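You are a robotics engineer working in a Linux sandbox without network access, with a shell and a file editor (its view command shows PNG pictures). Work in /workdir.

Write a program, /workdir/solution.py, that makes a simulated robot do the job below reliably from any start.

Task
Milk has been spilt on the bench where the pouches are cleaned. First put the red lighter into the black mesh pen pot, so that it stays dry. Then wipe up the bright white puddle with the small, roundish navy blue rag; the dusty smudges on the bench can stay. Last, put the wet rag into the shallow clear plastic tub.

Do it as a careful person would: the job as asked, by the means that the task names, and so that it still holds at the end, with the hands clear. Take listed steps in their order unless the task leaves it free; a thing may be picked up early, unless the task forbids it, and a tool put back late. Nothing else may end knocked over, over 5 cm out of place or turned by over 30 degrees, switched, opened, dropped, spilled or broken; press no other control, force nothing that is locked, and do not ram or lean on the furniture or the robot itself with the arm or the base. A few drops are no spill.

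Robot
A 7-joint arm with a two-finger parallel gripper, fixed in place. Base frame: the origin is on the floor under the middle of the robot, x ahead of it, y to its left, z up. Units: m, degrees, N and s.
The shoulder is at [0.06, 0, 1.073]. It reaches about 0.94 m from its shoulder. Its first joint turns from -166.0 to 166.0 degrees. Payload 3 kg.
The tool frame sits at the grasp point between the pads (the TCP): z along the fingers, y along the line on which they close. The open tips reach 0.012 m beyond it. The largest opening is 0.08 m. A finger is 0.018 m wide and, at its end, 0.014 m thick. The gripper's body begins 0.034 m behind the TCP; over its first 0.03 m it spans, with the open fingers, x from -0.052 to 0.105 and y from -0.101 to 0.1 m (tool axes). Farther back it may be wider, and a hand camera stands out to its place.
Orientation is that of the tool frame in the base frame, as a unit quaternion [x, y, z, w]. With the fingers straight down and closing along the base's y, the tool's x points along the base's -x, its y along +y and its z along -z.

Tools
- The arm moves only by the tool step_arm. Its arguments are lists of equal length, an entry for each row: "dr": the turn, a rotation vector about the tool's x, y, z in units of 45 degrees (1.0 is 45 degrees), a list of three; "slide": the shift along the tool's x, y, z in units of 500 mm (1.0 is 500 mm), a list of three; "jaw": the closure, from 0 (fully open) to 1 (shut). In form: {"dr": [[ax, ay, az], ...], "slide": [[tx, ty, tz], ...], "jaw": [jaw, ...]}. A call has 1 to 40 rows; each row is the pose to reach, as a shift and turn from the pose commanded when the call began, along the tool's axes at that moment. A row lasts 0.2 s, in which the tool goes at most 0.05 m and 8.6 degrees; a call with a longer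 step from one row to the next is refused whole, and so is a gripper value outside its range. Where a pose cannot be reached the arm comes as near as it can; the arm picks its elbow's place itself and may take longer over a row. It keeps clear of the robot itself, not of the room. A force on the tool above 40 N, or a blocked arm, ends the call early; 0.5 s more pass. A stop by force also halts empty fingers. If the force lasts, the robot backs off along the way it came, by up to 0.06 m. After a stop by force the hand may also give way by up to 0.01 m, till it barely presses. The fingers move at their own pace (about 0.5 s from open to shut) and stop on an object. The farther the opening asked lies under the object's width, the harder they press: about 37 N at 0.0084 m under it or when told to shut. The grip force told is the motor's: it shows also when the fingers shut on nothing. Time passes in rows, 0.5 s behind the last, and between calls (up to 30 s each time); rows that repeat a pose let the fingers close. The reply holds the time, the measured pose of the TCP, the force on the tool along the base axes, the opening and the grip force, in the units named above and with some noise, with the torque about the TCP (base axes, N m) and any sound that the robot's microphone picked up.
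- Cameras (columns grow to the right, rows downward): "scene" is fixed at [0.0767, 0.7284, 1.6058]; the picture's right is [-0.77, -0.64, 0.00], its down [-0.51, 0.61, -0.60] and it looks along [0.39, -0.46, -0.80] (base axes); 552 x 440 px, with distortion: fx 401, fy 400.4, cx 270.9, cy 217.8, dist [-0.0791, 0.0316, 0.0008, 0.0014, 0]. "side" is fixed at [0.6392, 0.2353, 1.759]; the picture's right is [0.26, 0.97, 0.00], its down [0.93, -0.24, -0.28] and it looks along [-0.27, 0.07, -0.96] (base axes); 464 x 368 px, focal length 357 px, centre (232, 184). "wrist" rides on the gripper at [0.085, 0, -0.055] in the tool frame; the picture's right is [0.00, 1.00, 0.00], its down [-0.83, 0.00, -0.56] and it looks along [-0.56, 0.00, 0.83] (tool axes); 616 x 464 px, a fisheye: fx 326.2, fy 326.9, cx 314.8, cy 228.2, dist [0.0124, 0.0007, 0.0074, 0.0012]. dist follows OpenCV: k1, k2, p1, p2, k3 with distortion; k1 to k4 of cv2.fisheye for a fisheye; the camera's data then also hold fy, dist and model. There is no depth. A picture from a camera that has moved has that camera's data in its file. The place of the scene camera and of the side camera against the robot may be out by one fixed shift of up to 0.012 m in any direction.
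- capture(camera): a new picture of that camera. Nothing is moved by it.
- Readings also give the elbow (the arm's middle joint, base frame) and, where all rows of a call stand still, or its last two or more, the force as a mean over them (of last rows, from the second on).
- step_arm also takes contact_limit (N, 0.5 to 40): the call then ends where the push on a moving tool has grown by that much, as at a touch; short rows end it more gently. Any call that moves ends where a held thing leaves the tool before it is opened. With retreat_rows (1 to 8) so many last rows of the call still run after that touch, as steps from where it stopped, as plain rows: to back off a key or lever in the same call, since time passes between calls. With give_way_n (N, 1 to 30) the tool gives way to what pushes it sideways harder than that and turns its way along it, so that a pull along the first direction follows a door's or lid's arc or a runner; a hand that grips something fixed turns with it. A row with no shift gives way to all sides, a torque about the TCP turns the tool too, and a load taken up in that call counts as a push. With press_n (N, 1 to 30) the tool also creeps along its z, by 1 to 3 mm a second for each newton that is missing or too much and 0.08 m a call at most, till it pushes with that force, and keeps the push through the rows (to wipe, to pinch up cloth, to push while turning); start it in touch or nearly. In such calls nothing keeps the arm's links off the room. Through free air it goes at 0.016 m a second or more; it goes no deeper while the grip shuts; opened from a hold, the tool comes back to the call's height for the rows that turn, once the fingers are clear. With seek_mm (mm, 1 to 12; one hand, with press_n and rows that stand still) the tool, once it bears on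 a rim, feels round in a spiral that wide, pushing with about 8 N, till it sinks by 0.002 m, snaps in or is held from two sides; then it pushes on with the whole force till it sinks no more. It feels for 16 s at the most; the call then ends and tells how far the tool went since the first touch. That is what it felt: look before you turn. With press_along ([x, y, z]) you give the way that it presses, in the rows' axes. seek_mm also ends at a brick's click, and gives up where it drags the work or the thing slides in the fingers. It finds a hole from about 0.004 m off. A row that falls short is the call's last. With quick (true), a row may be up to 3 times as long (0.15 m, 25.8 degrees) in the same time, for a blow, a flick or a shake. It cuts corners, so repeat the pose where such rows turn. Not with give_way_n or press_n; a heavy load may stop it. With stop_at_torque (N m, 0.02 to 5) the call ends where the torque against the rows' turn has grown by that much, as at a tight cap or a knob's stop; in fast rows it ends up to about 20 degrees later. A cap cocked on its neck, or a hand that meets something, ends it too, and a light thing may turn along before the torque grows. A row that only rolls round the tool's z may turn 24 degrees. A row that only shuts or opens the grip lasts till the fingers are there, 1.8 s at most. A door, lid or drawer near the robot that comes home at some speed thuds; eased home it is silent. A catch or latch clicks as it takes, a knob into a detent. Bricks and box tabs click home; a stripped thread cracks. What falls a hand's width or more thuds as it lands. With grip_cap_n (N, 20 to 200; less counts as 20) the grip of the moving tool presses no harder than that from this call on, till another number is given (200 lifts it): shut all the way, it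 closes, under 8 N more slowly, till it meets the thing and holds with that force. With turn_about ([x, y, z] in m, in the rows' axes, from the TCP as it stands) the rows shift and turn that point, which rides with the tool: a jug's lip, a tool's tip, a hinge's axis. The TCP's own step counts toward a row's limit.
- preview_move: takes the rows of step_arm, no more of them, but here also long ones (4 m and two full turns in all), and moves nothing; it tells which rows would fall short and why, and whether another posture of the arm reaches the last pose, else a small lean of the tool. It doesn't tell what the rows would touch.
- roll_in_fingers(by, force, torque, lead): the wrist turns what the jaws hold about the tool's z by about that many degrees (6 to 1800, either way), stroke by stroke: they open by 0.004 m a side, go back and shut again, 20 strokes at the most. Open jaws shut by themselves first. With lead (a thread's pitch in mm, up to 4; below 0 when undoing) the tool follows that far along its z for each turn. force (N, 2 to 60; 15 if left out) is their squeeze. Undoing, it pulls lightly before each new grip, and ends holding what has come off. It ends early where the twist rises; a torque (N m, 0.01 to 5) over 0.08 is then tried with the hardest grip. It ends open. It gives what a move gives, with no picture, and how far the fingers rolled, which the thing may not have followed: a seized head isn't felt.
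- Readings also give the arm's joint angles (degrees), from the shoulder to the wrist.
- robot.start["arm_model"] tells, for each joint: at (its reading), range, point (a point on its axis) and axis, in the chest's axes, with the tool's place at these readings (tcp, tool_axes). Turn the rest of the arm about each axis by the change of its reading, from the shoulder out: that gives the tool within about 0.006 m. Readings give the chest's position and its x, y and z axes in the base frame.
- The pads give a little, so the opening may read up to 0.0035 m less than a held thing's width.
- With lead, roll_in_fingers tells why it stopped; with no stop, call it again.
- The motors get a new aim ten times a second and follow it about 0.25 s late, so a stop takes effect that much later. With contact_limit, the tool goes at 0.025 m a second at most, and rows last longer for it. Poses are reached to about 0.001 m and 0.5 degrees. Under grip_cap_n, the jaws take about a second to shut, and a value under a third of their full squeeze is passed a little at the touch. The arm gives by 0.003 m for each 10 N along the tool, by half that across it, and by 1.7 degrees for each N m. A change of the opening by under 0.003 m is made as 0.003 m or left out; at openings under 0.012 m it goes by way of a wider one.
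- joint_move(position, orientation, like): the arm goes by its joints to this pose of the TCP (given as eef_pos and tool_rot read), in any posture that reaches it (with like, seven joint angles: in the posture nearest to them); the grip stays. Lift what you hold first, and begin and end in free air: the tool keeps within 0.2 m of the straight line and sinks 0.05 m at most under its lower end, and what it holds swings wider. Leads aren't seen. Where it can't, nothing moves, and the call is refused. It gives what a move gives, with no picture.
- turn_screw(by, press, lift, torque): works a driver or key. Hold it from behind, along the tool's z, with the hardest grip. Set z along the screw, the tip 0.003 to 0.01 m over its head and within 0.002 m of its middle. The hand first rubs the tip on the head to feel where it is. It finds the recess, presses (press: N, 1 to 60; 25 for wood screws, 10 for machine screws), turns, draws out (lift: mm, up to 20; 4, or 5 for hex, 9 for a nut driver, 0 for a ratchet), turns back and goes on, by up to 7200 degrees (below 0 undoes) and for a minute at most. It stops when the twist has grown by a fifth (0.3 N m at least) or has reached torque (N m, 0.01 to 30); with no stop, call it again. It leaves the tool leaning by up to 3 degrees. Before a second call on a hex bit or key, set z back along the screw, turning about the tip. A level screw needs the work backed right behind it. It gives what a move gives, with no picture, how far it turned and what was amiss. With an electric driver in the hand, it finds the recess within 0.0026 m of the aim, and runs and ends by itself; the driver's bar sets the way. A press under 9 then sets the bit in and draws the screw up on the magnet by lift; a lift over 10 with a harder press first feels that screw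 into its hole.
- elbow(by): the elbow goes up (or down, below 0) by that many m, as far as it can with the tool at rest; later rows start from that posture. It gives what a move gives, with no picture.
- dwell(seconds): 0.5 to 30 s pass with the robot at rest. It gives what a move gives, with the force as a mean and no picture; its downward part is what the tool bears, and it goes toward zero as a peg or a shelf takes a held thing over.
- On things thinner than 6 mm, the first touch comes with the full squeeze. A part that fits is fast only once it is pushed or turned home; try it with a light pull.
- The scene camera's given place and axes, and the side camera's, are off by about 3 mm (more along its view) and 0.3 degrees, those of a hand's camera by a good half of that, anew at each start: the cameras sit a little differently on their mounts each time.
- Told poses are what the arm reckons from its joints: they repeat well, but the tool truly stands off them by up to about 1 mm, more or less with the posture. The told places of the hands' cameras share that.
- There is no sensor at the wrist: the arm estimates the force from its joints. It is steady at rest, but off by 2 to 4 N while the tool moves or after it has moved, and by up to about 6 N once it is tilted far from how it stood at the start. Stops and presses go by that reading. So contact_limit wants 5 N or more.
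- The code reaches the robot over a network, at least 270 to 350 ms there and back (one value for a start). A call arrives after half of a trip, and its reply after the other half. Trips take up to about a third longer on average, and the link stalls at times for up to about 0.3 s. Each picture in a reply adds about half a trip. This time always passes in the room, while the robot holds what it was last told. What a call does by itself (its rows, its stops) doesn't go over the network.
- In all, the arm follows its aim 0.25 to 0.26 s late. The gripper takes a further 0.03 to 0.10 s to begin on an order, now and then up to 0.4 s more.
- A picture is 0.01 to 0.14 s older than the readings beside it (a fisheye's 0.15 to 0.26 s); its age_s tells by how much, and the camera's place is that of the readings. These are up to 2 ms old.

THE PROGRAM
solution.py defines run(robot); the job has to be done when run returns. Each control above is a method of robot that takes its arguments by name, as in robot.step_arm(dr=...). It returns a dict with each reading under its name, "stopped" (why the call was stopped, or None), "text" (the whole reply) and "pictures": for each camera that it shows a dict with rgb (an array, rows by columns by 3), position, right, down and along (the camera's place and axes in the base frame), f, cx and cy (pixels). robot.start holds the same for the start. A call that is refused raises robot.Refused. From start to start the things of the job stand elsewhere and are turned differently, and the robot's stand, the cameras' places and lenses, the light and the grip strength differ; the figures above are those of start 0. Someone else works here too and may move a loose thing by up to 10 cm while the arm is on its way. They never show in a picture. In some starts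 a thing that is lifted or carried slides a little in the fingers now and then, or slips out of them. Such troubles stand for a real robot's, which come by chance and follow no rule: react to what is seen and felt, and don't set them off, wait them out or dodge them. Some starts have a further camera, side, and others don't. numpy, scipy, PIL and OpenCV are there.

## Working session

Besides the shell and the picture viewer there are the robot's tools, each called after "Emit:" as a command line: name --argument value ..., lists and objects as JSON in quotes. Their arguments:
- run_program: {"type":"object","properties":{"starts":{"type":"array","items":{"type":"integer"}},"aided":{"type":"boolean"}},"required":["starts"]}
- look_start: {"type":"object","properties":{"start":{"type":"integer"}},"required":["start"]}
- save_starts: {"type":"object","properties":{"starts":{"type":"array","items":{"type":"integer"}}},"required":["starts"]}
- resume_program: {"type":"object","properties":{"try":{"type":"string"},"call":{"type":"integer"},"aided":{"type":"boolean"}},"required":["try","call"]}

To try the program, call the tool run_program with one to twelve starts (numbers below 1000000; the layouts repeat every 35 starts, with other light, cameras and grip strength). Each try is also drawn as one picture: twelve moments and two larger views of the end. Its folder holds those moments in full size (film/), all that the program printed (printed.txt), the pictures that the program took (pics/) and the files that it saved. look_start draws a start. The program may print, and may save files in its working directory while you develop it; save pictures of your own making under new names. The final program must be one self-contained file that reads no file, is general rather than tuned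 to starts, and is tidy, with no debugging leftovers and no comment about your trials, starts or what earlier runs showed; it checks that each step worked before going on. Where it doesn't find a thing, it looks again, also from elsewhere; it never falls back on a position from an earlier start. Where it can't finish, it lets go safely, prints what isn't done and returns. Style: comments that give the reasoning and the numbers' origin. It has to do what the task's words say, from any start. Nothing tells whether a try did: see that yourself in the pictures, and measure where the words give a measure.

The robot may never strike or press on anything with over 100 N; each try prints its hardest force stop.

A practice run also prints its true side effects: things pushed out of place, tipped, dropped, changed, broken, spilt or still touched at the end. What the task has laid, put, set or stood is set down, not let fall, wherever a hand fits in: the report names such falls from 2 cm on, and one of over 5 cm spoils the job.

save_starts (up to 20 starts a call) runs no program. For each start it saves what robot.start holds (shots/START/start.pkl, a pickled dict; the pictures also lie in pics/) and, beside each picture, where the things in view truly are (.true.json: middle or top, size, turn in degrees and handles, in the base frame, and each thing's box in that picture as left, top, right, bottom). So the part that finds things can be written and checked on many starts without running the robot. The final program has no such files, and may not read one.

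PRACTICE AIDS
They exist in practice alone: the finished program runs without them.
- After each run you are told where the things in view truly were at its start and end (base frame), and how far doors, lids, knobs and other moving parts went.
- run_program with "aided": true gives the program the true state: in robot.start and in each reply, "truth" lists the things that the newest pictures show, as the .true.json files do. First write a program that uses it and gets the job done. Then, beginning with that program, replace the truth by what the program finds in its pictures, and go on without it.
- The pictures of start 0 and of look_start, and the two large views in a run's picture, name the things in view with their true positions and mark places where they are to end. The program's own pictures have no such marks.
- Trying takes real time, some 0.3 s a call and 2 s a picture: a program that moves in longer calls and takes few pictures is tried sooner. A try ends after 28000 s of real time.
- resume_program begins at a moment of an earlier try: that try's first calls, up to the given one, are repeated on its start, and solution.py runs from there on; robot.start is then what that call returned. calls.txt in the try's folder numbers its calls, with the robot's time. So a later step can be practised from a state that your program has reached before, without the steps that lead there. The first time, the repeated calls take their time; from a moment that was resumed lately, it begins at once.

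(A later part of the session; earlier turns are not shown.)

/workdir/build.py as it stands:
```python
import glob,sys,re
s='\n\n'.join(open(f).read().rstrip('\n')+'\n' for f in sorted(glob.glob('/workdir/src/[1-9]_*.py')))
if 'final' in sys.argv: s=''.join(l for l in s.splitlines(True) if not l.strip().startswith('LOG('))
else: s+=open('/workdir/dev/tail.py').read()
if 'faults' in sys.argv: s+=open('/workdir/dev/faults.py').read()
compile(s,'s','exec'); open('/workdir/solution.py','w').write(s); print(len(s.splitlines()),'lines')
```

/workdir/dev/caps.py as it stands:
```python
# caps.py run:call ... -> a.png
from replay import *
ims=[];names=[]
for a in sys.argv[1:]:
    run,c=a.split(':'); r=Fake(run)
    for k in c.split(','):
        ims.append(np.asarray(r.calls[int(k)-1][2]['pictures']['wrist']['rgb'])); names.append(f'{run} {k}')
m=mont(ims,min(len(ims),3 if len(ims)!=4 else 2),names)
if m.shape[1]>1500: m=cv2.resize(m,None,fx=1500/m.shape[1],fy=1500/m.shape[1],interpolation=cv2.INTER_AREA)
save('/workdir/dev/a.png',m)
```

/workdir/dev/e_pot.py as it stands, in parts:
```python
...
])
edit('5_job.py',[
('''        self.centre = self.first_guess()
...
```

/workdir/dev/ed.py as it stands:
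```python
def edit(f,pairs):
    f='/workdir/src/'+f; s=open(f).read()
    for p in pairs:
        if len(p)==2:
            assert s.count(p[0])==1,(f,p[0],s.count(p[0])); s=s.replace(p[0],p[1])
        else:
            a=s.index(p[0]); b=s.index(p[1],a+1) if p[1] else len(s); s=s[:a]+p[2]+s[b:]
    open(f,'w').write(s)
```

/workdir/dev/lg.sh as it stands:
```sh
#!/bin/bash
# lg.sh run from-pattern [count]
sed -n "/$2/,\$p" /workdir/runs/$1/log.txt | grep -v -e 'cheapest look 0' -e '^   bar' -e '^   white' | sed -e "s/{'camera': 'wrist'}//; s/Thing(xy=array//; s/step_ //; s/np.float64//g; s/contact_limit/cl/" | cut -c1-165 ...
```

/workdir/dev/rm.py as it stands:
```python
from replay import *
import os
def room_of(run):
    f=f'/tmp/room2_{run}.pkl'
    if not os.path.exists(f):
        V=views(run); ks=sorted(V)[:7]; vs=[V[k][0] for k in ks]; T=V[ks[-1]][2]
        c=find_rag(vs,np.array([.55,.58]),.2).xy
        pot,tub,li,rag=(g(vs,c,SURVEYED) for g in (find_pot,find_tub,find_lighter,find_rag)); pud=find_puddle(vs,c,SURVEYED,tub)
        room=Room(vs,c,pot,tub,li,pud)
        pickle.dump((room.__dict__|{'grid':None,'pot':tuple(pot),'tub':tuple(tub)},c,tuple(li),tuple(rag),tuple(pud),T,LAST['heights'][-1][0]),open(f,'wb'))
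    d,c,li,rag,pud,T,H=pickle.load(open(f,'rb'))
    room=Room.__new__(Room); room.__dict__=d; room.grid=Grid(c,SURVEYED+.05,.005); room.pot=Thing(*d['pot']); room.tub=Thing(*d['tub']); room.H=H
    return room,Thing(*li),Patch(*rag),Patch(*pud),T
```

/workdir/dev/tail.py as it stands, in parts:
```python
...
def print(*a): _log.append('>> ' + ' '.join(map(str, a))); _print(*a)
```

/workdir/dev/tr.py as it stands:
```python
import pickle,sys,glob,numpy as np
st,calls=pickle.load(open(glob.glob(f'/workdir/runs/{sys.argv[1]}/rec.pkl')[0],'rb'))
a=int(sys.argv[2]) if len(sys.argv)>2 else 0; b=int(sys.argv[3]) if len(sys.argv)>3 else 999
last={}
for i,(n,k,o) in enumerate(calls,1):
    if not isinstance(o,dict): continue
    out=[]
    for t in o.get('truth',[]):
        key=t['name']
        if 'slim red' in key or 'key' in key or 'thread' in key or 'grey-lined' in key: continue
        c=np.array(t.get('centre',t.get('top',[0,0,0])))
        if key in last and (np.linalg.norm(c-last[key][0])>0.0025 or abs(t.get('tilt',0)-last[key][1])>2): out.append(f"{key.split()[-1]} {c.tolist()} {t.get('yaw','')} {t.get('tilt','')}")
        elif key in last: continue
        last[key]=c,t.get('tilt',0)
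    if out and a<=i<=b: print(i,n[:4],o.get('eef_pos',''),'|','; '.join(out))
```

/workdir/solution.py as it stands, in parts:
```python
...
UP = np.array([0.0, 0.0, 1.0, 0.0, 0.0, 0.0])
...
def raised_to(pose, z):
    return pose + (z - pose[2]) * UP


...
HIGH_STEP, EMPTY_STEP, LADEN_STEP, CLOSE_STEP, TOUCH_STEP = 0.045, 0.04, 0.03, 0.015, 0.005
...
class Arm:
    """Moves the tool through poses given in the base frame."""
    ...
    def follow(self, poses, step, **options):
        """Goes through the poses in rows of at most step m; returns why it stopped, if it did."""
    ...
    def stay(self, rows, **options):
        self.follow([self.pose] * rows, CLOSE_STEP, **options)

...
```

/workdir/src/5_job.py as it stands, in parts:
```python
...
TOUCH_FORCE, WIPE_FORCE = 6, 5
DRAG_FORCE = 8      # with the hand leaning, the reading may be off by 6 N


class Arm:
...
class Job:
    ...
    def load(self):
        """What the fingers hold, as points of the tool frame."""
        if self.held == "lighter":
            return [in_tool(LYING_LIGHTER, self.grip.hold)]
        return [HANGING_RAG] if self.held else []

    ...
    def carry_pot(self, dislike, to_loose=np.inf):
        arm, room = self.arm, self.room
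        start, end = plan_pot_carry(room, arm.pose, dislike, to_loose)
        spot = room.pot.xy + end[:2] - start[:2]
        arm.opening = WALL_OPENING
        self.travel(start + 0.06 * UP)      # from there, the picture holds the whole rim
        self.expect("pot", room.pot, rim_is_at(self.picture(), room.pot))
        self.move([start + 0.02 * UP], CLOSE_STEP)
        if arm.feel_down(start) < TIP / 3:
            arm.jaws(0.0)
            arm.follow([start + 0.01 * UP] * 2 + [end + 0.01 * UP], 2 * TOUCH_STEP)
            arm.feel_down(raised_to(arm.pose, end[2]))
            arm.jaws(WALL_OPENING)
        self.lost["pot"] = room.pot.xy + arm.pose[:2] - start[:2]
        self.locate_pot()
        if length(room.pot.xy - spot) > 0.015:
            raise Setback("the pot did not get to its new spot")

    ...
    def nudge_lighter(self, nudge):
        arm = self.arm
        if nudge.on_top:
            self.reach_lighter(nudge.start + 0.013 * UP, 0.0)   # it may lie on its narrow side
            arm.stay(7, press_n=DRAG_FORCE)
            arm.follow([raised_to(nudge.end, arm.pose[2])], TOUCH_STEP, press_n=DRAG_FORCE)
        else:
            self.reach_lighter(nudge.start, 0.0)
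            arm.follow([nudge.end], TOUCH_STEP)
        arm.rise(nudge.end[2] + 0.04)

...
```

```bash
cd /workdir/dev; python tr.py 026_start62 | cut -c1-170 | head -30; ./lg.sh 026_start62 'foot grip' 75 | grep -v 'route\|cheapest'; python audit.py 026
```

```text
20 step [0.3399, 0.734, 0.7864] | lighter [0.341, 0.732, 0.766] 106.0 0
32 step [0.3234, 0.7373, 0.7868] | lighter [0.325, 0.737, 0.766] 106.0 0
41 step [0.325, 0.7346, 0.776] | lighter [0.326, 0.742, 0.767] 85.0 1
42 step [0.3245, 0.7353, 0.8004] | lighter [0.325, 0.742, 0.791] 85.0 1
43 step [0.2346, 0.6447, 0.8015] | lighter [0.228, 0.644, 0.792] -176.0 1
44 step [0.2346, 0.6454, 0.7762] | lighter [0.228, 0.645, 0.767] -175.0 1
55 step [0.1946, 0.6411, 0.8019] | lighter [0.228, 0.644, 0.791] -176.0 1
56 step [0.4214, 0.5067, 0.9607] | lighter [0.422, 0.506, 0.926] -173.0 71
58 step [0.4362, 0.5092, 0.8579] | lighter [0.437, 0.509, 0.823] -173.0 71
59 step [0.4363, 0.5091, 0.8579] | lighter [0.424, 0.514, 0.804] -173.0 69
70 step [0.6301, 0.5672, 0.7751] | rag [0.632, 0.574, 0.764]  
71 step [0.6302, 0.5674, 0.8855] | rag [0.632, 0.573, 0.856]  
72 step [0.2476, 0.6374, 0.8852] | rag [0.245, 0.639, 0.855]  
73 step [0.2673, 0.6407, 0.7818] | rag [0.266, 0.643, 0.769]  
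75 step [0.3981, 0.6317, 0.7749] | rag [0.393, 0.632, 0.766]  
76 step [0.3981, 0.6325, 0.8847] | rag [0.395, 0.63, 0.852]  
77 step [0.2052, 0.6596, 0.8955] | rag [0.204, 0.656, 0.862]  
79 step [0.6831, 0.4138, 0.9197] | rag [0.688, 0.417, 0.887]  
81 step [0.6839, 0.4148, 0.8431] | rag [0.689, 0.42, 0.811]  
82 step [0.6847, 0.4149, 0.8045] | rag [0.69, 0.413, 0.78]  
83 step [0.6846, 0.4148, 0.8047] | rag [0.689, 0.41, 0.778]  
85 step [0.6846, 0.4145, 0.8087] | rag [0.688, 0.407, 0.776]  
86 step [0.6844, 0.4148, 0.8752] | rag [0.688, 0.404, 0.775]  
   foot grip [   0.396     0.7455    0.7762 -254.3577   20.        0.    ] inf
   other Nudge(start=array([  0.4056,   0.7164,   0.7868,  69.2307, -28.    ,   0.    ]), end=array([  0.3378,   0.7337,   0.7868,  69.2307, -28.    ,   0.    ]), on
15 31  t44.0 p[0.4053, 0.715, 0.8426] F[-1.9, 1.4, 0.4] w0.0/30.9 q[60, 51, 5, 86, -3, 16, -4]  
16 capture 
   pot ([0.4362, 0.6091]), yaw=0.0) 0.04950372874736786
   lighter at [-0.0331 -0.0112] [0.0391 0.0149]
17 2  t45.9 p[0.4054, 0.7166, 0.8243] F[-0.5, 1.0, 1.6] w0.0/31.1 q[60, 53, 5, 85, -3, 14, -4]  
18 5 {'cl': 6} t47.7 p[0.4056, 0.7164, 0.8001] F[0.6, 1.6, 0.6] w0.0/30.9 q[59, 56, 6, 83, -3, 12, -5]  
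19 7 {'press_n': 8} t50.0 p[0.4058, 0.7169, 0.7866] F[-0.9, -2.3, 6.9] w0.0/30.8 q[59, 58, 6, 82, -4, 12, -5]  
20 15 {'press_n': 8} t53.7 p[0.3399, 0.734, 0.7864] F[3.6, -0.6, 8.9] w0.0/31.4 q[68, 56, 1, 86, -4, 10, 2]  
21 3  t55.1 p[0.3377, 0.7335, 0.8197] F[-1.6, 2.6, -1.3] w0.0/31.3 q[68, 52, 1, 88, -4, 12, 2]  
22 29  t62.0 p[0.3618, 0.6985, 0.9298] F[-1.5, 1.3, -1.0] w0.0/31.1 q[58, 40, 15, 88, -49, 43, -97]  
23 1  t63.6 p[0.3618, 0.6985, 0.9296] F[-1.5, 1.4, -1.0] w0.0799/0.1 q[58, 40, 15, 88, -49, 43, -97]  
24 capture 
25 11  t67.4 p[0.3109, 0.6931, 0.9302] F[0.2, 0.3, -0.1] w0.0799/0.1 q[48, 36, 24, 101, -53, 24, -125]  
26 capture 
   foot grip [   0.3298    0.7608    0.7762 -254.0546   20.        0.    ] inf
   other Nudge(start=array([  0.3389,   0.7319,   0.7868,  84.0942, -28.    ,   0.    ]), end=array([  0.2953,   0.7428,   0.7868,  84.0942, -28.    ,   0.    ]), on
27 34  t77.5 p[0.3387, 0.7321, 0.8448] F[0.2, 0.5, -0.3] w0.0/30.8 q[58, 50, 12, 89, 0, 16, -20]  
28 capture 
   pot ([0.2762, 0.6806]), yaw=0.0) 0.07760846614837646
   lighter at [-0.0263 -0.0114] [0.0411 0.0124]
29 2  t79.4 p[0.3396, 0.732, 0.8249] F[-0.6, 0.6, 0.2] w0.0/31.3 q[58, 52, 12, 88, 0, 14, -20]  
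30 6 {'cl': 6} t81.5 p[0.3385, 0.7322, 0.7998] F[0.4, 0.3, -1.2] w0.0/30.9 q[59, 55, 11, 86, -1, 12, -19]  
31 7 {'press_n': 8} t83.7 p[0.339, 0.7329, 0.7867] F[-0.9, 1.8, 8.3] w0.0/30.8 q[59, 57, 11, 86, -1, 11, -20]  
32 9 {'press_n': 8} t85.5 p[0.3234, 0.7373, 0.7868] F[1.1, 1.3, -0.8] w0.0/31.3 q[61, 57, 10, 86, -1, 10, -18] stopped in row 5: the force on the tool passed its lim
33 3  t87.0 p[0.3236, 0.7365, 0.8263] F[-1.7, 2.5, -2.5] w0.0/0.0 q[61, 52, 11, 89, -1, 13, -17]  
34 34  t94.8 p[0.311, 0.6926, 0.9297] F[-0.7, -0.1, -0.2] w0.0/0.0 q[47, 36, 25, 101, -53, 24, -125]  
35 1  t96.3 p[0.3111, 0.6926, 0.9298] F[-0.7, 0.0, -0.3] w0.0799/0.1 q[47, 36, 25, 101, -53, 24, -125]  
36 capture 
   foot grip [   0.3158    0.7663    0.7762 -254.0546   20.        0.    ] inf
   other Grip(pose=array([  0.3247,   0.735 ,   0.7762,  85.9454, -20.    ,   0.    ]), opening=(0.052000000000000005), hold=array([  0.    ,   0.    ,   0.7762,   0
37 34  t105.4 p[0.3243, 0.7352, 0.8221] F[1.0, 0.2, -0.6] w0.0518/0.0 q[60, 53, 12, 83, -6, 26, -16]  
38 capture 
   pot ([0.2002, 0.2736]), yaw=0.0) 0.0
   lighter at [-0.0266 -0.0114] [0.0411 0.0124]
39 2  t107.3 p[0.3252, 0.7351, 0.8008] F[1.1, 0.5, -0.1] w0.0518/0.1 q[60, 56, 12, 82, -7, 24, -15]  
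40 5 {'cl': 6} t109.4 p[0.3253, 0.7347, 0.7761] F[1.0, 2.1, -0.3] w0.0518/0.0 q[60, 59, 12, 80, -7, 24, -15]  
41 3  t111.0 p[0.325, 0.7346, 0.776] F[1.6, 2.4, -0.4] w0.0221/40.3 q[61, 58, 11, 80, -7, 24, -15]  
42 3  t112.4 p[0.3245, 0.7353, 0.8004] F[2.5, 1.1, -2.6] w0.0221/40.2 q[60, 56, 12, 81, -7, 25, -15]  
43 25  t118.4 p[0.2346, 0.6447, 0.8015] F[1.1, 4.5, 0.1] w0.0221/39.6 q[36, 57, 43, 90, -21, 55, -104]  
44 6 {'cl': 6} t120.4 p[0.2346, 0.6454, 0.7762] F[1.2, 2.8, 0.1] w0.0221/39.9 q[38, 60, 41, 89, -22, 53, -105]  
45 3  t122.1 p[0.2346, 0.6454, 0.7762] F[1.5, 3.0, -1.5] w0.0402/0.0 q[37, 60, 41, 89, -22, 53, -105]  
46 3  t123.5 p[0.235, 0.6452, 0.8159] F[1.0, 1.5, -2.0] w0.0402/0.0 q[36, 56, 44, 90, -21, 55, -105]  
47 14  t127.3 p[0.1885, 0.6469, 0.9303] F[-0.1, 1.3, -1.6] w0.0402/0.1 q[61, 31, 28, 101, -53, 61, -63]  
48 1  t128.6 p[0.1885, 0.6468, 0.9302] F[-0.1, 1.3, -1.7] w0.0799/0.0 q[61, 31, 28, 101, -53, 61, -63]  
49 capture 
50 10  t132.1 p[0.1939, 0.6408, 0.8217] F[-2.1, 1.0, 0.4] w0.04/0.2 q[67, 41, 21, 102, -69, 56, -52]  
51 capture 
   pot ([0.2442, 0.6231]), yaw=0.0) 0.09688398241996765
   lighter at [-0.0242 -0.0109] [0.0395 0.012 ]
52 2  t134.1 p[0.1952, 0.641, 0.8015] F[-1.5, 0.1, -1.5] w0.04/0.1 q[67, 44, 20, 101, -71, 55, -50]  
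53 5 {'cl': 6} t135.8 p[0.1949, 0.6423, 0.7767] F[-0.9, 2.0, -0.9] w0.04/0.0 q[68, 47, 19, 99, -72, 54, -48]  
54 3  t137.5 p[0.195, 0.6422, 0.7768] F[-0.8, 2.1, -0.9] w0.0221/40.5 q[68, 47, 19, 100, -73, 54, -48]  
55 3  t139.0 p[0.1946, 0.6411, 0.8019] F[0.6, -0.8, -2.6] w0.0221/39.9 q[67, 44, 20, 101, -70, 55, -51]  
   entry [  0.4368   0.5089   0.858  188.5869 -33.       0.    ]
56 24  t144.8 p[0.4214, 0.5067, 0.9607] F[0.8, 2.4, -0.1] w0.0221/39.9 q[11, 48, 52, 84, -11, 86, -127]  
57 capture 
   rim [-0.001  0.   ] 0.6910234689712524
   hold [ 0.0304 -0.001   0.7783  0.     36.8336  0.    ] 0.9721157625786163
58 21 {'cl': 6} t151.0 p[0.4362, 0.5092, 0.8579] F[3.7, 2.7, 0.8] w0.0221/40.0 q[14, 57, 47, 82, -15, 79, -129]  
026_start27
026_start62
```

```bash
cd /workdir/dev; python - <<'EOF'
import pickle,numpy as np
st,c=pickle.load(open('/workdir/runs/026_start62/rec.pkl','rb'))
for i in (31,32):
    n,k,o=c[i-1]; print(o['text'][:900]); print({a:(np.round(b,4).tolist() if a in('slide','press_along') else b) for a,b in k.items() if a not in ('dr','jaw')})
print([ (t['name'],t.get('centre'),t.get('size'),t.get('yaw')) for t in c[35][2]['truth']])
EOF
grep -n "^3[0-3]\b" ../runs/026_start62/calls.txt; ls ../runs/026_start62/film; python caps.py 026_start62:26,28,36,38
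```

```text
clock: 83.7
eef_pos: [0.339, 0.7329, 0.7867]
tool_rot: [-0.648, 0.721, 0.162, 0.185]
contact_force: [-0.9, 1.8, 8.3]
mean force: [-0.44, 0.83, 3.56]
torque: [-0.15, 0.14, -0.06]
grip_width: 0.0
finger_force: 30.8
joint angles: [59.3, 57.0, 11.4, 85.5, -1.1, 11.0, -19.5]
elbow: [0.2039, 0.2739, 1.177]
joints allow a turn about the tool's z of: [170.0, -220.0]
chest position: [-0.0002, -0.0003, 1.0728]
chest axes: [[1.0, 0.0, 0.0001], [0.0, 1.0, 0.0002], [-0.0001, -0.0002, 1.0]]
{'slide': [[0.0, 0.0, 0.0], [0.0, 0.0, 0.0], [0.0, 0.0, 0.0], [0.0, 0.0, 0.0], [0.0, 0.0, 0.0], [0.0, 0.0, 0.0], [0.0, 0.0, 0.0]], 'press_n': 8, 'press_along': [0.4665, 0.0037, 0.8845]}
clock: 85.5
eef_pos: [0.3234, 0.7373, 0.7868]
tool_rot: [-0.648, 0.721, 0.162, 0.185]
contact_force: [1.1, 1.3, -0.8]
torque: [-0.11, 0.12, 0.1]
grip_width: 0.0
finger_force: 31.3
joint angles: [61.2, 56.7, 10.5, 86.1, -1.2, 10.4, -17.8]
elbow: [0.1949, 0.2782, 1.1789]
joints allow a turn about the tool's z of: [170.0, -230.0]
chest position: [-0.0001, -0.0002, 1.0728]
chest axes: [[1.0, 0.0, 0.0], [0.0, 1.0, 0.0001], [0.0, -0.0001, 1.0]]
stops so far: 1, the hardest at 40 N
stopped in row 5: the force on the tool passed its limit at 40 N (the readings are from after the stop); the commanded pose is now the measured one
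{'slide': [[-0.001, 0.0099, 0.0005], [-0.0021, 0.0198, 0.001], [-0.0031, 0.0297, 0.0015], [-0.0041, 0.0396, 0.002], [-0.0052, 0.0495, 0.0024], [-0.0062, 0.0594, 0.0029], [-0.0072, 0.0693, 0.0034], [-0.0083, 0.0792, 0.0039], [-0.0093, 0.0891, 0.0044]], 'press_n': 8, 'press_along': [0.4766, 0.0062, 0.8791]}
[('gas lighter', [0.326, 0.737, 0.766], [0.081, 0.023, 0.012], 106.0), ('pen pot', [0.436, 0.508, 0.809], [0.08, 0.08, 0.098], 2.0), ('navy wiping rag', [0.631, 0.578, 0.761], None, None), ('clear plastic tub', [0.685, 0.415, 0.782], [0.13, 0.075, 0.045], 164.0), ('lighter key', [0.341, 0.704, 0.766], None, None), ('black-lined red pouch', [0.486, 0.759, 0.828], None, None), ('cord end', [0.193, 0.813, 0.762], [0.016, 0.008, 0.005], 22.0), ('grey-lined red pouch', [0.134, 0.851, 0.847], None, None), ('spray head', [0.37, 0.947, 0.912], [0.074, 0.032, 0.051], 93.0), ('spray bottle', [0.37, 0.932, 0.823], [0.067, 0.067, 0.126], 93.0), ('spray trigger', [0.369, 0.97, 0.895], None, None), ('grey-lined red pouch', [0.134, 0.866, 0.79], None, None), ("tailor's chalk", [0.571, 0.5, 0.763], [0.034, 0.012, 0.006], 35.0), ('snippet of thread', [0.579, 0.467, 0.76], None, None), ('curl of cut thread', [0.62, 0.969, 0.761], None, None)]
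30:30 81.5 s step_arm
31:31 83.7 s step_arm
32:32 85.5 s step_arm
33:33 87.0 s step_arm
00_0s.png
01_14s.png
02_50s.png
03_62s.png
04_77s.png
05_95s.png
06_118s.png
07_136s.png
08_153s.png
09_172s.png
10_217s.png
11_237s.png
```

View /workdir/dev/a.png

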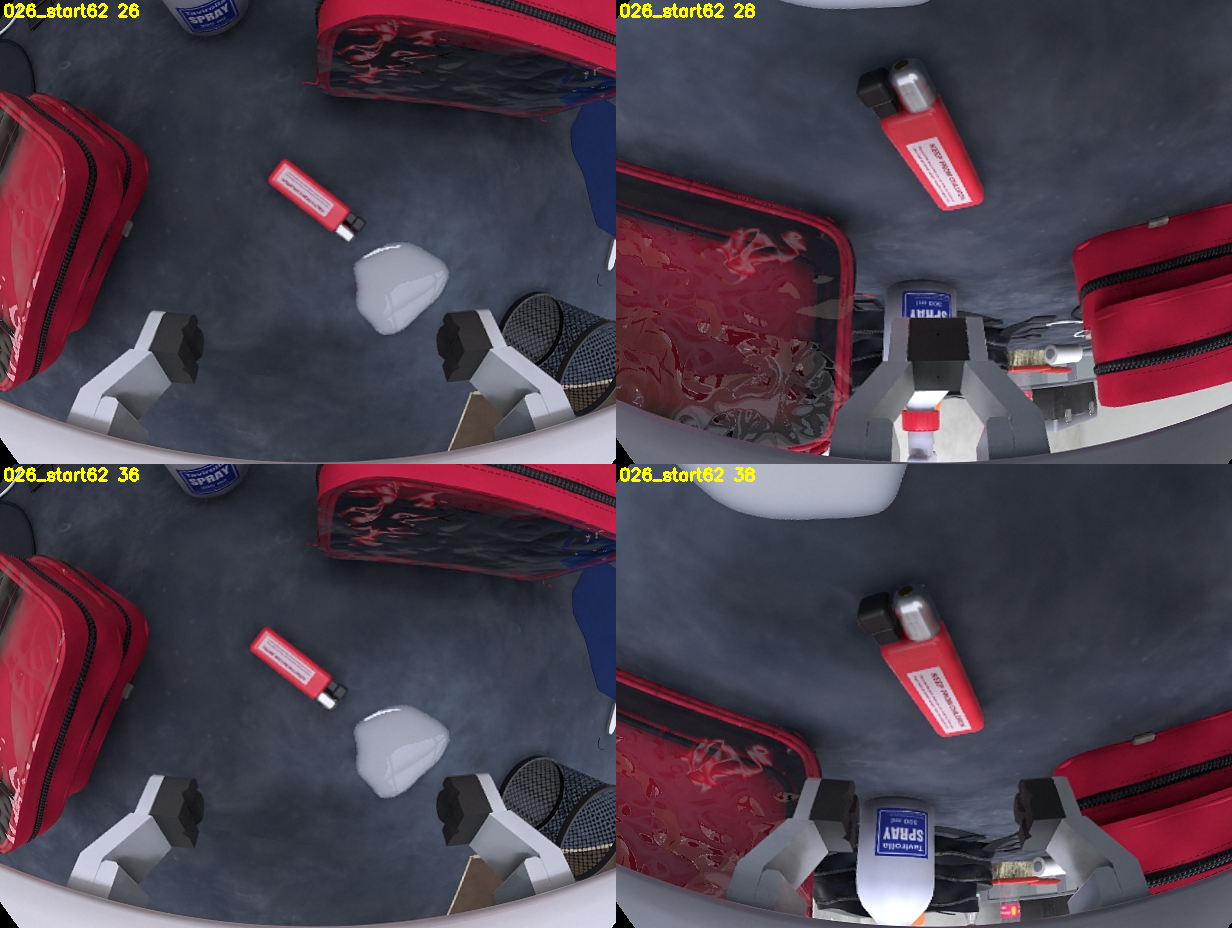

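```bash
cd /workdir; python build.py; cat >> solution.py <<'EOF'

def _run(robot):
    arm = Arm(robot); arm.opening = 0.0
    p0 = arm.pose.copy(); d = np.array([0.2953-0.3389, 0.7428-0.7319, 0, 0, 0, 0])
    for k in range(1, 10):
        s = arm.follow([raised_to(p0 + d * k / 9, arm.pose[2])], TOUCH_STEP*1.3, press_n=8, contact_limit=20)
        o = robot.calls[-1][2]
        print(k, o['eef_pos'], o['contact_force'], o['torque'], s, [(t['centre'], t.get('tilt')) for t in o['truth'] if t['name']=='gas lighter'])
EOF
```

```text
1824 lines
```

Emit:
resume_program --try "026_start62" --call 31 --aided true

```text
start 62: the program ran to its end; ended at 93 s after 9 calls; force stops 0; side effects: lighter is still touched; picture: runs/027_start62/film.png
truly, at the start (base frame, m): gas lighter middle [0.406, 0.714, 0.766], turned 106.0 degrees; pen pot middle [0.436, 0.508, 0.809], turned 2.0 degrees; navy wiping rag middle [0.631, 0.578, 0.761], its own corners [[0.566, 0.542, 0.761], [0.61, 0.504, 0.761], [0.709, 0.567, 0.761], [0.63, 0.654, 0.761]], 100% lying open; clear plastic tub middle [0.685, 0.415, 0.782], turned 164.0 degrees
truly, at the end (base frame, m): gas lighter middle [0.297, 0.744, 0.766], turned 106.0 degrees; pen pot middle [0.436, 0.508, 0.809], turned 2.0 degrees; navy wiping rag middle [0.631, 0.578, 0.761], its own corners [[0.566, 0.542, 0.761], [0.61, 0.504, 0.761], [0.709, 0.567, 0.761], [0.63, 0.654, 0.761]], 100% lying open; clear plastic tub middle [0.685, 0.415, 0.782], turned 164.0 degrees; lighter key middle [0.312, 0.711, 0.766], slid to -0.0 (shut 0.0, open 0.005); cord end middle [0.193, 0.813, 0.762], turned 22.0 degrees; black-lined red pouch middle [0.486, 0.759, 0.828]; grey-lined red pouch middle [0.134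, 0.866, 0.79]; grey-lined red pouch middle [0.134, 0.851, 0.847]; spray bottle middle [0.37, 0.932, 0.823], turned 93.0 degrees; spray head middle [0.37, 0.947, 0.912], turned 93.0 degrees; spray trigger middle [0.369, 0.97, 0.895], turned to -0.0 degrees (shut 0.0, open 20.0); tailor's chalk middle [0.571, 0.5, 0.763], turned 35.0 degrees; curl of cut thread middle [0.62, 0.969, 0.761]; round black bag panel middle [0.053, 1.057, 0.761], its own corners [[-0.072, 1.057, 0.761], [0.053, 0.932, 0.761], [0.178, 1.057, 0.761], [0.053, 1.182, 0.761]], 100% lying open; large black bag middle [0.387, 1.154, 0.774]
truly, parts that move: lighter key slides from 0 (shut) to 5 (open) mm: -0 at the start, -0 to -0 on the way, -0 at the end; spray trigger turns from 0 (shut) to 20 (open) degrees: -0 at the start, -0 to -0 on the way, -0 at the end
1 [0.3363, 0.7334, 0.7867] [2.9, 0.0, 8.4] [-0.1, 0.18, 0.01] None [([0.337, 0.734, 0.766], 0)]
2 [0.329, 0.7352, 0.7866] [2.4, 0.0, 7.5] [-0.11, 0.15, -0.1] None [([0.33, 0.735, 0.766], 0)]
3 [0.3246, 0.7363, 0.7866] [2.3, 0.6, 7.7] [-0.12, 0.03, -0.25] None [([0.326, 0.737, 0.766], 0)]
4 [0.3187, 0.7378, 0.7865] [2.7, -0.8, 9.1] [-0.27, 0.23, -0.04] None [([0.32, 0.738, 0.766], 0)]
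5 [0.3147, 0.7387, 0.7865] [2.0, -0.1, 7.5] [-0.13, 0.18, 0.04] None [([0.316, 0.739, 0.766], 0)]
6 [0.3098, 0.7408, 0.7868] [2.9, -1.1, 8.1] [0.0, 0.14, 0.06] None [([0.311, 0.741, 0.766], 0)]
7 [0.3058, 0.7411, 0.7864] [3.8, 0.3, 7.8] [-0.04, 0.17, -0.01] None [([0.307, 0.741, 0.766], 0)]
8 [0.2997, 0.7426, 0.7866] [4.6, 0.0, 7.1] [-0.05, 0.25, 0.1] None [([0.301, 0.743, 0.766], 0)]
9 [0.2955, 0.7438, 0.7866] [4.5, -0.4, 6.7] [-0.01, 0.16, 0.19] None [([0.297, 0.744, 0.766], 0)]
```

```bash
cd /workdir; python build.py; cat >> solution.py <<'EOF'

def _run(robot):
    arm = Arm(robot); arm.opening = 0.0
    p0 = np.array([0.3389, 0.7319, 0.7868, 84.0942, -28., 0.]); p1 = np.array([0.2953, 0.7428, 0.7868, 84.0942, -28., 0.])
    for k in range(1, 21):
        s = arm.follow([raised_to(p1 if k % 2 else p0, arm.pose[2])], TOUCH_STEP, press_n=8)
        o = robot.calls[-1][2]
        print(k, o['eef_pos'], o['contact_force'], s and s[:75], [(t['centre'], t.get('tilt')) for t in o['truth'] if t['name']=='gas lighter'])
        if s: arm.stay(7, press_n=8)
EOF
```

```text
1824 lines
```

Emit:
resume_program --try "026_start62" --call 31 --aided true

```text
start 62: the program ran to its end; ended at 136 s after 20 calls; force stops 0; side effects: lighter is still touched; picture: runs/028_start62/film.png
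truly, at the start (base frame, m): gas lighter middle [0.406, 0.714, 0.766], turned 106.0 degrees; pen pot middle [0.436, 0.508, 0.809], turned 2.0 degrees; navy wiping rag middle [0.631, 0.578, 0.761], its own corners [[0.566, 0.542, 0.761], [0.61, 0.504, 0.761], [0.709, 0.567, 0.761], [0.63, 0.654, 0.761]], 100% lying open; clear plastic tub middle [0.685, 0.415, 0.782], turned 164.0 degrees
truly, at the end (base frame, m): gas lighter middle [0.337, 0.737, 0.766], turned 105.0 degrees; pen pot middle [0.436, 0.508, 0.809], turned 2.0 degrees; navy wiping rag middle [0.631, 0.578, 0.761], its own corners [[0.566, 0.542, 0.761], [0.61, 0.504, 0.761], [0.709, 0.567, 0.761], [0.63, 0.654, 0.761]], 100% lying open; clear plastic tub middle [0.685, 0.415, 0.782], turned 164.0 degrees; lighter key middle [0.352, 0.704, 0.766], slid to -0.0 (shut 0.0, open 0.005); black-lined red pouch middle [0.486, 0.759, 0.828]; cord end middle [0.193, 0.813, 0.762], turned 22.0 degrees; spray bottle middle [0.37, 0.932, 0.823], turned 93.0 degrees; grey-lined red pouch middle [0.134, 0.851, 0.847]; grey-lined red pouch middle [0.134, 0.866, 0.79]; spray head middle [0.37, 0.947, 0.912], turned 93.0 degrees; spray trigger middle [0.369, 0.97, 0.895], turned to -0.0 degrees (shut 0.0, open 20.0); tailor's chalk middle [0.571, 0.5, 0.763], turned 35.0 degrees; curl of cut thread middle [0.62, 0.969, 0.761]; large black bag middle [0.387, 1.154, 0.774]; round black bag panel middle [0.053, 1.057, 0.761], its own corners [[-0.072, 1.057, 0.761], [0.053, 0.932, 0.761], [0.178, 1.057, 0.761], [0.053, 1.182, 0.761]], 100% lying open
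truly, parts that move: lighter key slides from 0 (shut) to 5 (open) mm: -0 at the start, -0 to -0 on the way, -0 at the end; spray trigger turns from 0 (shut) to 20 (open) degrees: -0 at the start, -0 to -0 on the way, -0 at the end
1 [0.2976, 0.7421, 0.7867] [2.6, -1.8, 7.8] None [([0.3, 0.743, 0.766], 0)]
2 [0.3352, 0.7339, 0.7867] [-5.3, 1.9, 6.6] None [([0.337, 0.735, 0.766], 0)]
3 [0.2989, 0.7419, 0.7866] [4.4, 1.3, 9.3] None [([0.301, 0.743, 0.766], 0)]
4 [0.3357, 0.7324, 0.7865] [-5.4, 0.2, 10.6] None [([0.337, 0.734, 0.766], 0)]
5 [0.2985, 0.7421, 0.7865] [2.6, -0.3, 7.6] None [([0.3, 0.743, 0.766], 0)]
6 [0.3348, 0.7328, 0.7868] [-3.0, 2.5, 9.8] None [([0.336, 0.735, 0.766], 0)]
7 [0.2985, 0.7417, 0.7867] [2.4, 0.7, 6.9] None [([0.301, 0.744, 0.766], 0)]
8 [0.3362, 0.7327, 0.7864] [-3.4, 3.8, 9.2] None [([0.338, 0.735, 0.766], 0)]
9 [0.2981, 0.7416, 0.7866] [2.7, -0.3, 7.0] None [([0.301, 0.744, 0.766], 0)]
10 [0.3362, 0.7331, 0.7868] [-4.0, 3.2, 7.2] None [([0.338, 0.736, 0.766], 0)]
11 [0.2985, 0.7422, 0.7867] [4.5, -0.4, 8.4] None [([0.301, 0.745, 0.766], 0)]
12 [0.3365, 0.7331, 0.7866] [-2.6, 0.3, 7.7] None [([0.338, 0.736, 0.766], 0)]
13 [0.2976, 0.742, 0.7866] [2.7, 0.7, 7.3] None [([0.3, 0.745, 0.766], 0)]
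14 [0.3355, 0.7327, 0.7865] [-4.1, 2.0, 8.9] None [([0.337, 0.736, 0.766], 0)]
15 [0.299, 0.7425, 0.7866] [4.5, 1.4, 7.8] None [([0.301, 0.746, 0.766], 0)]
16 [0.3359, 0.7328, 0.7868] [-3.7, 0.8, 7.1] None [([0.338, 0.737, 0.766], 0)]
17 [0.2986, 0.7406, 0.7867] [4.2, -0.3, 8.9] None [([0.301, 0.745, 0.766], 0)]
18 [0.3359, 0.7331, 0.7864] [-4.1, 2.1, 6.3] None [([0.337, 0.738, 0.766], 0)]
19 [0.2979, 0.7428, 0.7866] [0.9, 1.9, 6.0] None [([0.3, 0.747, 0.766], 0)]
20 [0.3354, 0.7318, 0.7865] [-3.6, 3.1, 8.1] None [([0.337, 0.737, 0.766], 0)]
```

```bash
cd /workdir/dev; cat > /tmp/e.py <<'EOF'
from ed import edit
edit('5_job.py',[
('''DRAG_FORCE = 8      # with the hand leaning, the reading may be off by 6 N
''','''DRAG_FORCE = 8      # with the hand leaning, the reading may be off by 6 N
SNAG_FORCE = 20     # four times what it takes to slide the lighter or the pot
'''),
('''            arm.follow([raised_to(nudge.end, arm.pose[2])], TOUCH_STEP, press_n=DRAG_FORCE)
''','''            arm.follow([raised_to(nudge.end, arm.pose[2])], TOUCH_STEP, press_n=DRAG_FORCE,
                       contact_limit=SNAG_FORCE)
'''),
('''            arm.follow([nudge.end], TOUCH_STEP)
''','''            arm.follow([nudge.end], TOUCH_STEP, contact_limit=SNAG_FORCE)
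'''),
('''[end + 0.01 * UP], 2 * TOUCH_STEP)
''','''[end + 0.01 * UP], TOUCH_STEP,
                       contact_limit=SNAG_FORCE)
'''),
])
EOF
cp /tmp/e.py e_tmp.py; python e_tmp.py
cat > cont.sh <<'EOF'
#!/bin/bash
# cont.sh run N : dev build that replays the first N recorded replies, then goes on live
cd /workdir; python build.py; cat >> solution.py <<EOT

class _Cont:
    def __init__(s, r):
        s.r, s.Refused = r, r.Refused
        s.start, s.old = pickle.load(open('/workdir/runs/$1/rec.pkl', 'rb')); s.old = s.old[:$2]
    def __getattr__(s, n):
        def f(**k):
            if s.old:
                m, _, o = s.old.pop(0); assert m == n, (m, n, len(s.old)); return o
            return getattr(s.r, n)(**k)
        return f
_run3 = run
def run(robot): _run3(_Cont(robot))
EOT
EOF
chmod +x cont.sh; ./cont.sh 025_start27 27
```

```text
1827 lines
```

Emit:
resume_program --try "025_start27" --call 27 --aided true

```text
start 27: the program ran to its end; ended at 316 s after 96 calls; force stops 0; side effects: none; picture: runs/029_start27/film.png
truly, at the start (base frame, m): gas lighter middle [0.406, 0.714, 0.766], turned 106.0 degrees; pen pot middle [0.436, 0.508, 0.809], turned 2.0 degrees; navy wiping rag middle [0.631, 0.578, 0.761], its own corners [[0.566, 0.542, 0.761], [0.61, 0.504, 0.761], [0.709, 0.567, 0.761], [0.63, 0.654, 0.761]], 100% lying open; clear plastic tub middle [0.685, 0.415, 0.782], turned 164.0 degrees
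truly, at the end (base frame, m): gas lighter middle [0.377, 0.59, 0.794], turned 140.0 degrees; pen pot middle [0.377, 0.59, 0.809], turned 2.0 degrees; navy wiping rag middle [0.684, 0.412, 0.773], its own corners [[0.63, 0.444, 0.784], [0.618, 0.399, 0.784], [0.721, 0.391, 0.765], [0.735, 0.41, 0.765]], 52% lying open; clear plastic tub middle [0.685, 0.415, 0.782], turned 164.0 degrees; lighter key middle [0.402, 0.577, 0.771], slid to -0.0 (shut 0.0, open 0.005); black-lined red pouch middle [0.486, 0.759, 0.828]; tailor's chalk middle [0.571, 0.5, 0.763], turned 35.0 degrees; spray head middle [0.37, 0.947, 0.912], turned 93.0 degrees; cord end middle [0.193, 0.813, 0.762], turned 22.0 degrees; spray bottle middle [0.37, 0.932, 0.823], turned 93.0 degrees; deep teal pouch middle [0.824, 0.517, 0.87]; grey-lined red pouch middle [0.134, 0.851, 0.847]
truly, parts that move: lighter key slides from 0 (shut) to 5 (open) mm: -0 at the start, -0 to -0 on the way, -0 at the end
the pot is not to be seen where it was; trying again
The lighter is in the pot, the milk is wiped up and the rag is in the tub.
```

```bash
cd /workdir/dev; python tr.py 029_start27 | cut -c1-170 | grep pot; ./lg.sh 029_start27 '^28 ' 30 | grep -v 'route\|cheapest'; grep -A1 -e carry -e '^   rim' ../runs/029_start27/log.txt | cut -c1-150 | grep -v step_
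```

```text
27 step [0.4925, 0.6357, 0.8211] | pot [0.383, 0.591, 0.809] 1.0 0
38 step [0.2473, 0.4351, 0.8685] | pot [0.246, 0.473, 0.82] 3.0 0
39 step [0.243, 0.4324, 0.8677] | pot [0.242, 0.47, 0.819] 3.0 0
40 step [0.2429, 0.4323, 0.858] | pot [0.242, 0.47, 0.809] 3.0 0
115 step [0.359, 0.5522, 0.8686] | lighter [0.373, 0.587, 0.806] 139.0 40; pot [0.373, 0.587, 0.82] 2.0 0
116 step [0.3631, 0.5548, 0.8684] | lighter [0.376, 0.589, 0.805] 139.0 40; pot [0.376, 0.589, 0.819] 2.0 0
117 step [0.3636, 0.5556, 0.8578] | lighter [0.377, 0.59, 0.795] 140.0 40; pot [0.377, 0.59, 0.809] 2.0 0
28 capture 
   pot ([0.3828, 0.5949]), yaw=0.0) 0.27402132749557495
>> the pot is not to be seen where it was; trying again
29 5  t98.2 p[0.4913, 0.6353, 0.8863] F[-1.8, -0.2, -0.2] w0.0/22.6 q[59, 48, -4, 75, 0, 50, 21]  
30 14  t102.0 p[0.4295, 0.5968, 0.9307] F[-1.2, -1.5, 0.8] w0.0/22.5 q[51, 50, 2, 62, 21, 88, 46]  
31 1  t103.4 p[0.4295, 0.5968, 0.9306] F[-1.2, -1.5, 0.8] w0.0796/0.1 q[51, 50, 2, 62, 21, 88, 46]  
32 capture 
   pot ([0.3828, 0.5909]), yaw=0.0) 0.7551221251487732
   carry 1.4985254139931754 [[0.3837 0.5519 0.858  1.353  0.     0.    ]
 [0.2432 0.4324 0.858  1.353  0.     0.    ]]
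33 11  t107.9 p[0.3832, 0.5522, 0.9186] F[-0.7, 0.6, 1.2] w0.0256/0.1 q[67, 26, -8, 106, 5, 48, 55]  
34 capture 
   rim [-0.001 -0.001] 0.7113097906112671
35 3  t109.8 p[0.3849, 0.5516, 0.8776] F[-1.4, -1.1, 0.2] w0.0256/0.1 q[67, 30, -8, 107, 5, 44, 55]  
36 4 {'cl': 6} t111.5 p[0.3839, 0.5518, 0.8585] F[-1.9, -1.7, 0.3] w0.0256/0.1 q[66, 32, -7, 107, 6, 41, 54]  
37 3  t113.0 p[0.3828, 0.5522, 0.8574] F[-1.7, -1.3, -0.1] w0.0052/29.3 q[66, 32, -7, 107, 6, 41, 55]  
38 40 {'cl': 20} t121.8 p[0.2473, 0.4351, 0.8685] F[-0.4, -1.8, -1.5] w0.0052/28.9 q[73, 9, -6, 143, 2, 28, 64]  
39 1 {'cl': 20} t122.9 p[0.243, 0.4324, 0.8677] F[-0.9, -1.5, 0.2] w0.0052/28.9 q[73, 8, -6, 144, 1, 28, 65]  
40 2 {'cl': 6} t124.0 p[0.2429, 0.4323, 0.858] F[-0.6, -1.3, 0.9] w0.0052/29.0 q[73, 10, -6, 144, 2, 27, 64]  
41 3  t125.8 p[0.2429, 0.4322, 0.858] F[-0.7, -1.4, 1.9] w0.026/0.1 q[73, 10, -6, 144, 2, 27, 64]  
42 3  t127.3 p[0.2435, 0.4323, 0.8876] F[0.0, 0.5, 0.0] w0.026/0.1 q[73, 5, -6, 143, 1, 31, 65]  
43 11  t130.4 p[0.2869, 0.4785, 0.9302] F[-2.1, -0.7, -0.5] w0.026/0.2 q[64, 18, -7, 115, 26, 70, 34]  
44 1  t131.6 p[0.2869, 0.4785, 0.9302] F[-2.1, -0.7, -0.5] w0.08/0.0 q[64, 18, -7, 115, 26, 70, 34]  
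45 capture 
   pot ([0.242 , 0.4692]), yaw=0.0) 0.8528608679771423
   foot grip [   0.4476    0.6945    0.7762 -254.1975   20.        0.    ] inf
   other Nudge(start=array([  0.4892,   0.6346,   0.7762,  35.8025, -21.    ,   0.    ]), end=array([  0.4526,   0.6243,   0.7762,  35.8025, -21.    ,   0.    ]), on
   carry 1.4985254139931754 [[0.3837 0.5519 0.858  1.353  0.     0.    ]
 [0.2432 0.4324 0.858  1.353  0.     0.    ]]
--
   rim [-0.001 -0.001] 0.7113097906112671
--
   rim [ 0.    -0.003] 0.5889595150947571
   hold [ 0.0302 -0.0015  0.7765  0.     36.7376  0.    ] 0.8378445607311321
--
   carry 0.2683453005747685 [[  0.2284   0.4333   0.858  -21.2317   0.       0.    ]
 [  0.3632   0.5551   0.858  -21.2317   0.       0.    ]]
--
   rim [-0.001 -0.001] 0.48982301354408264
```

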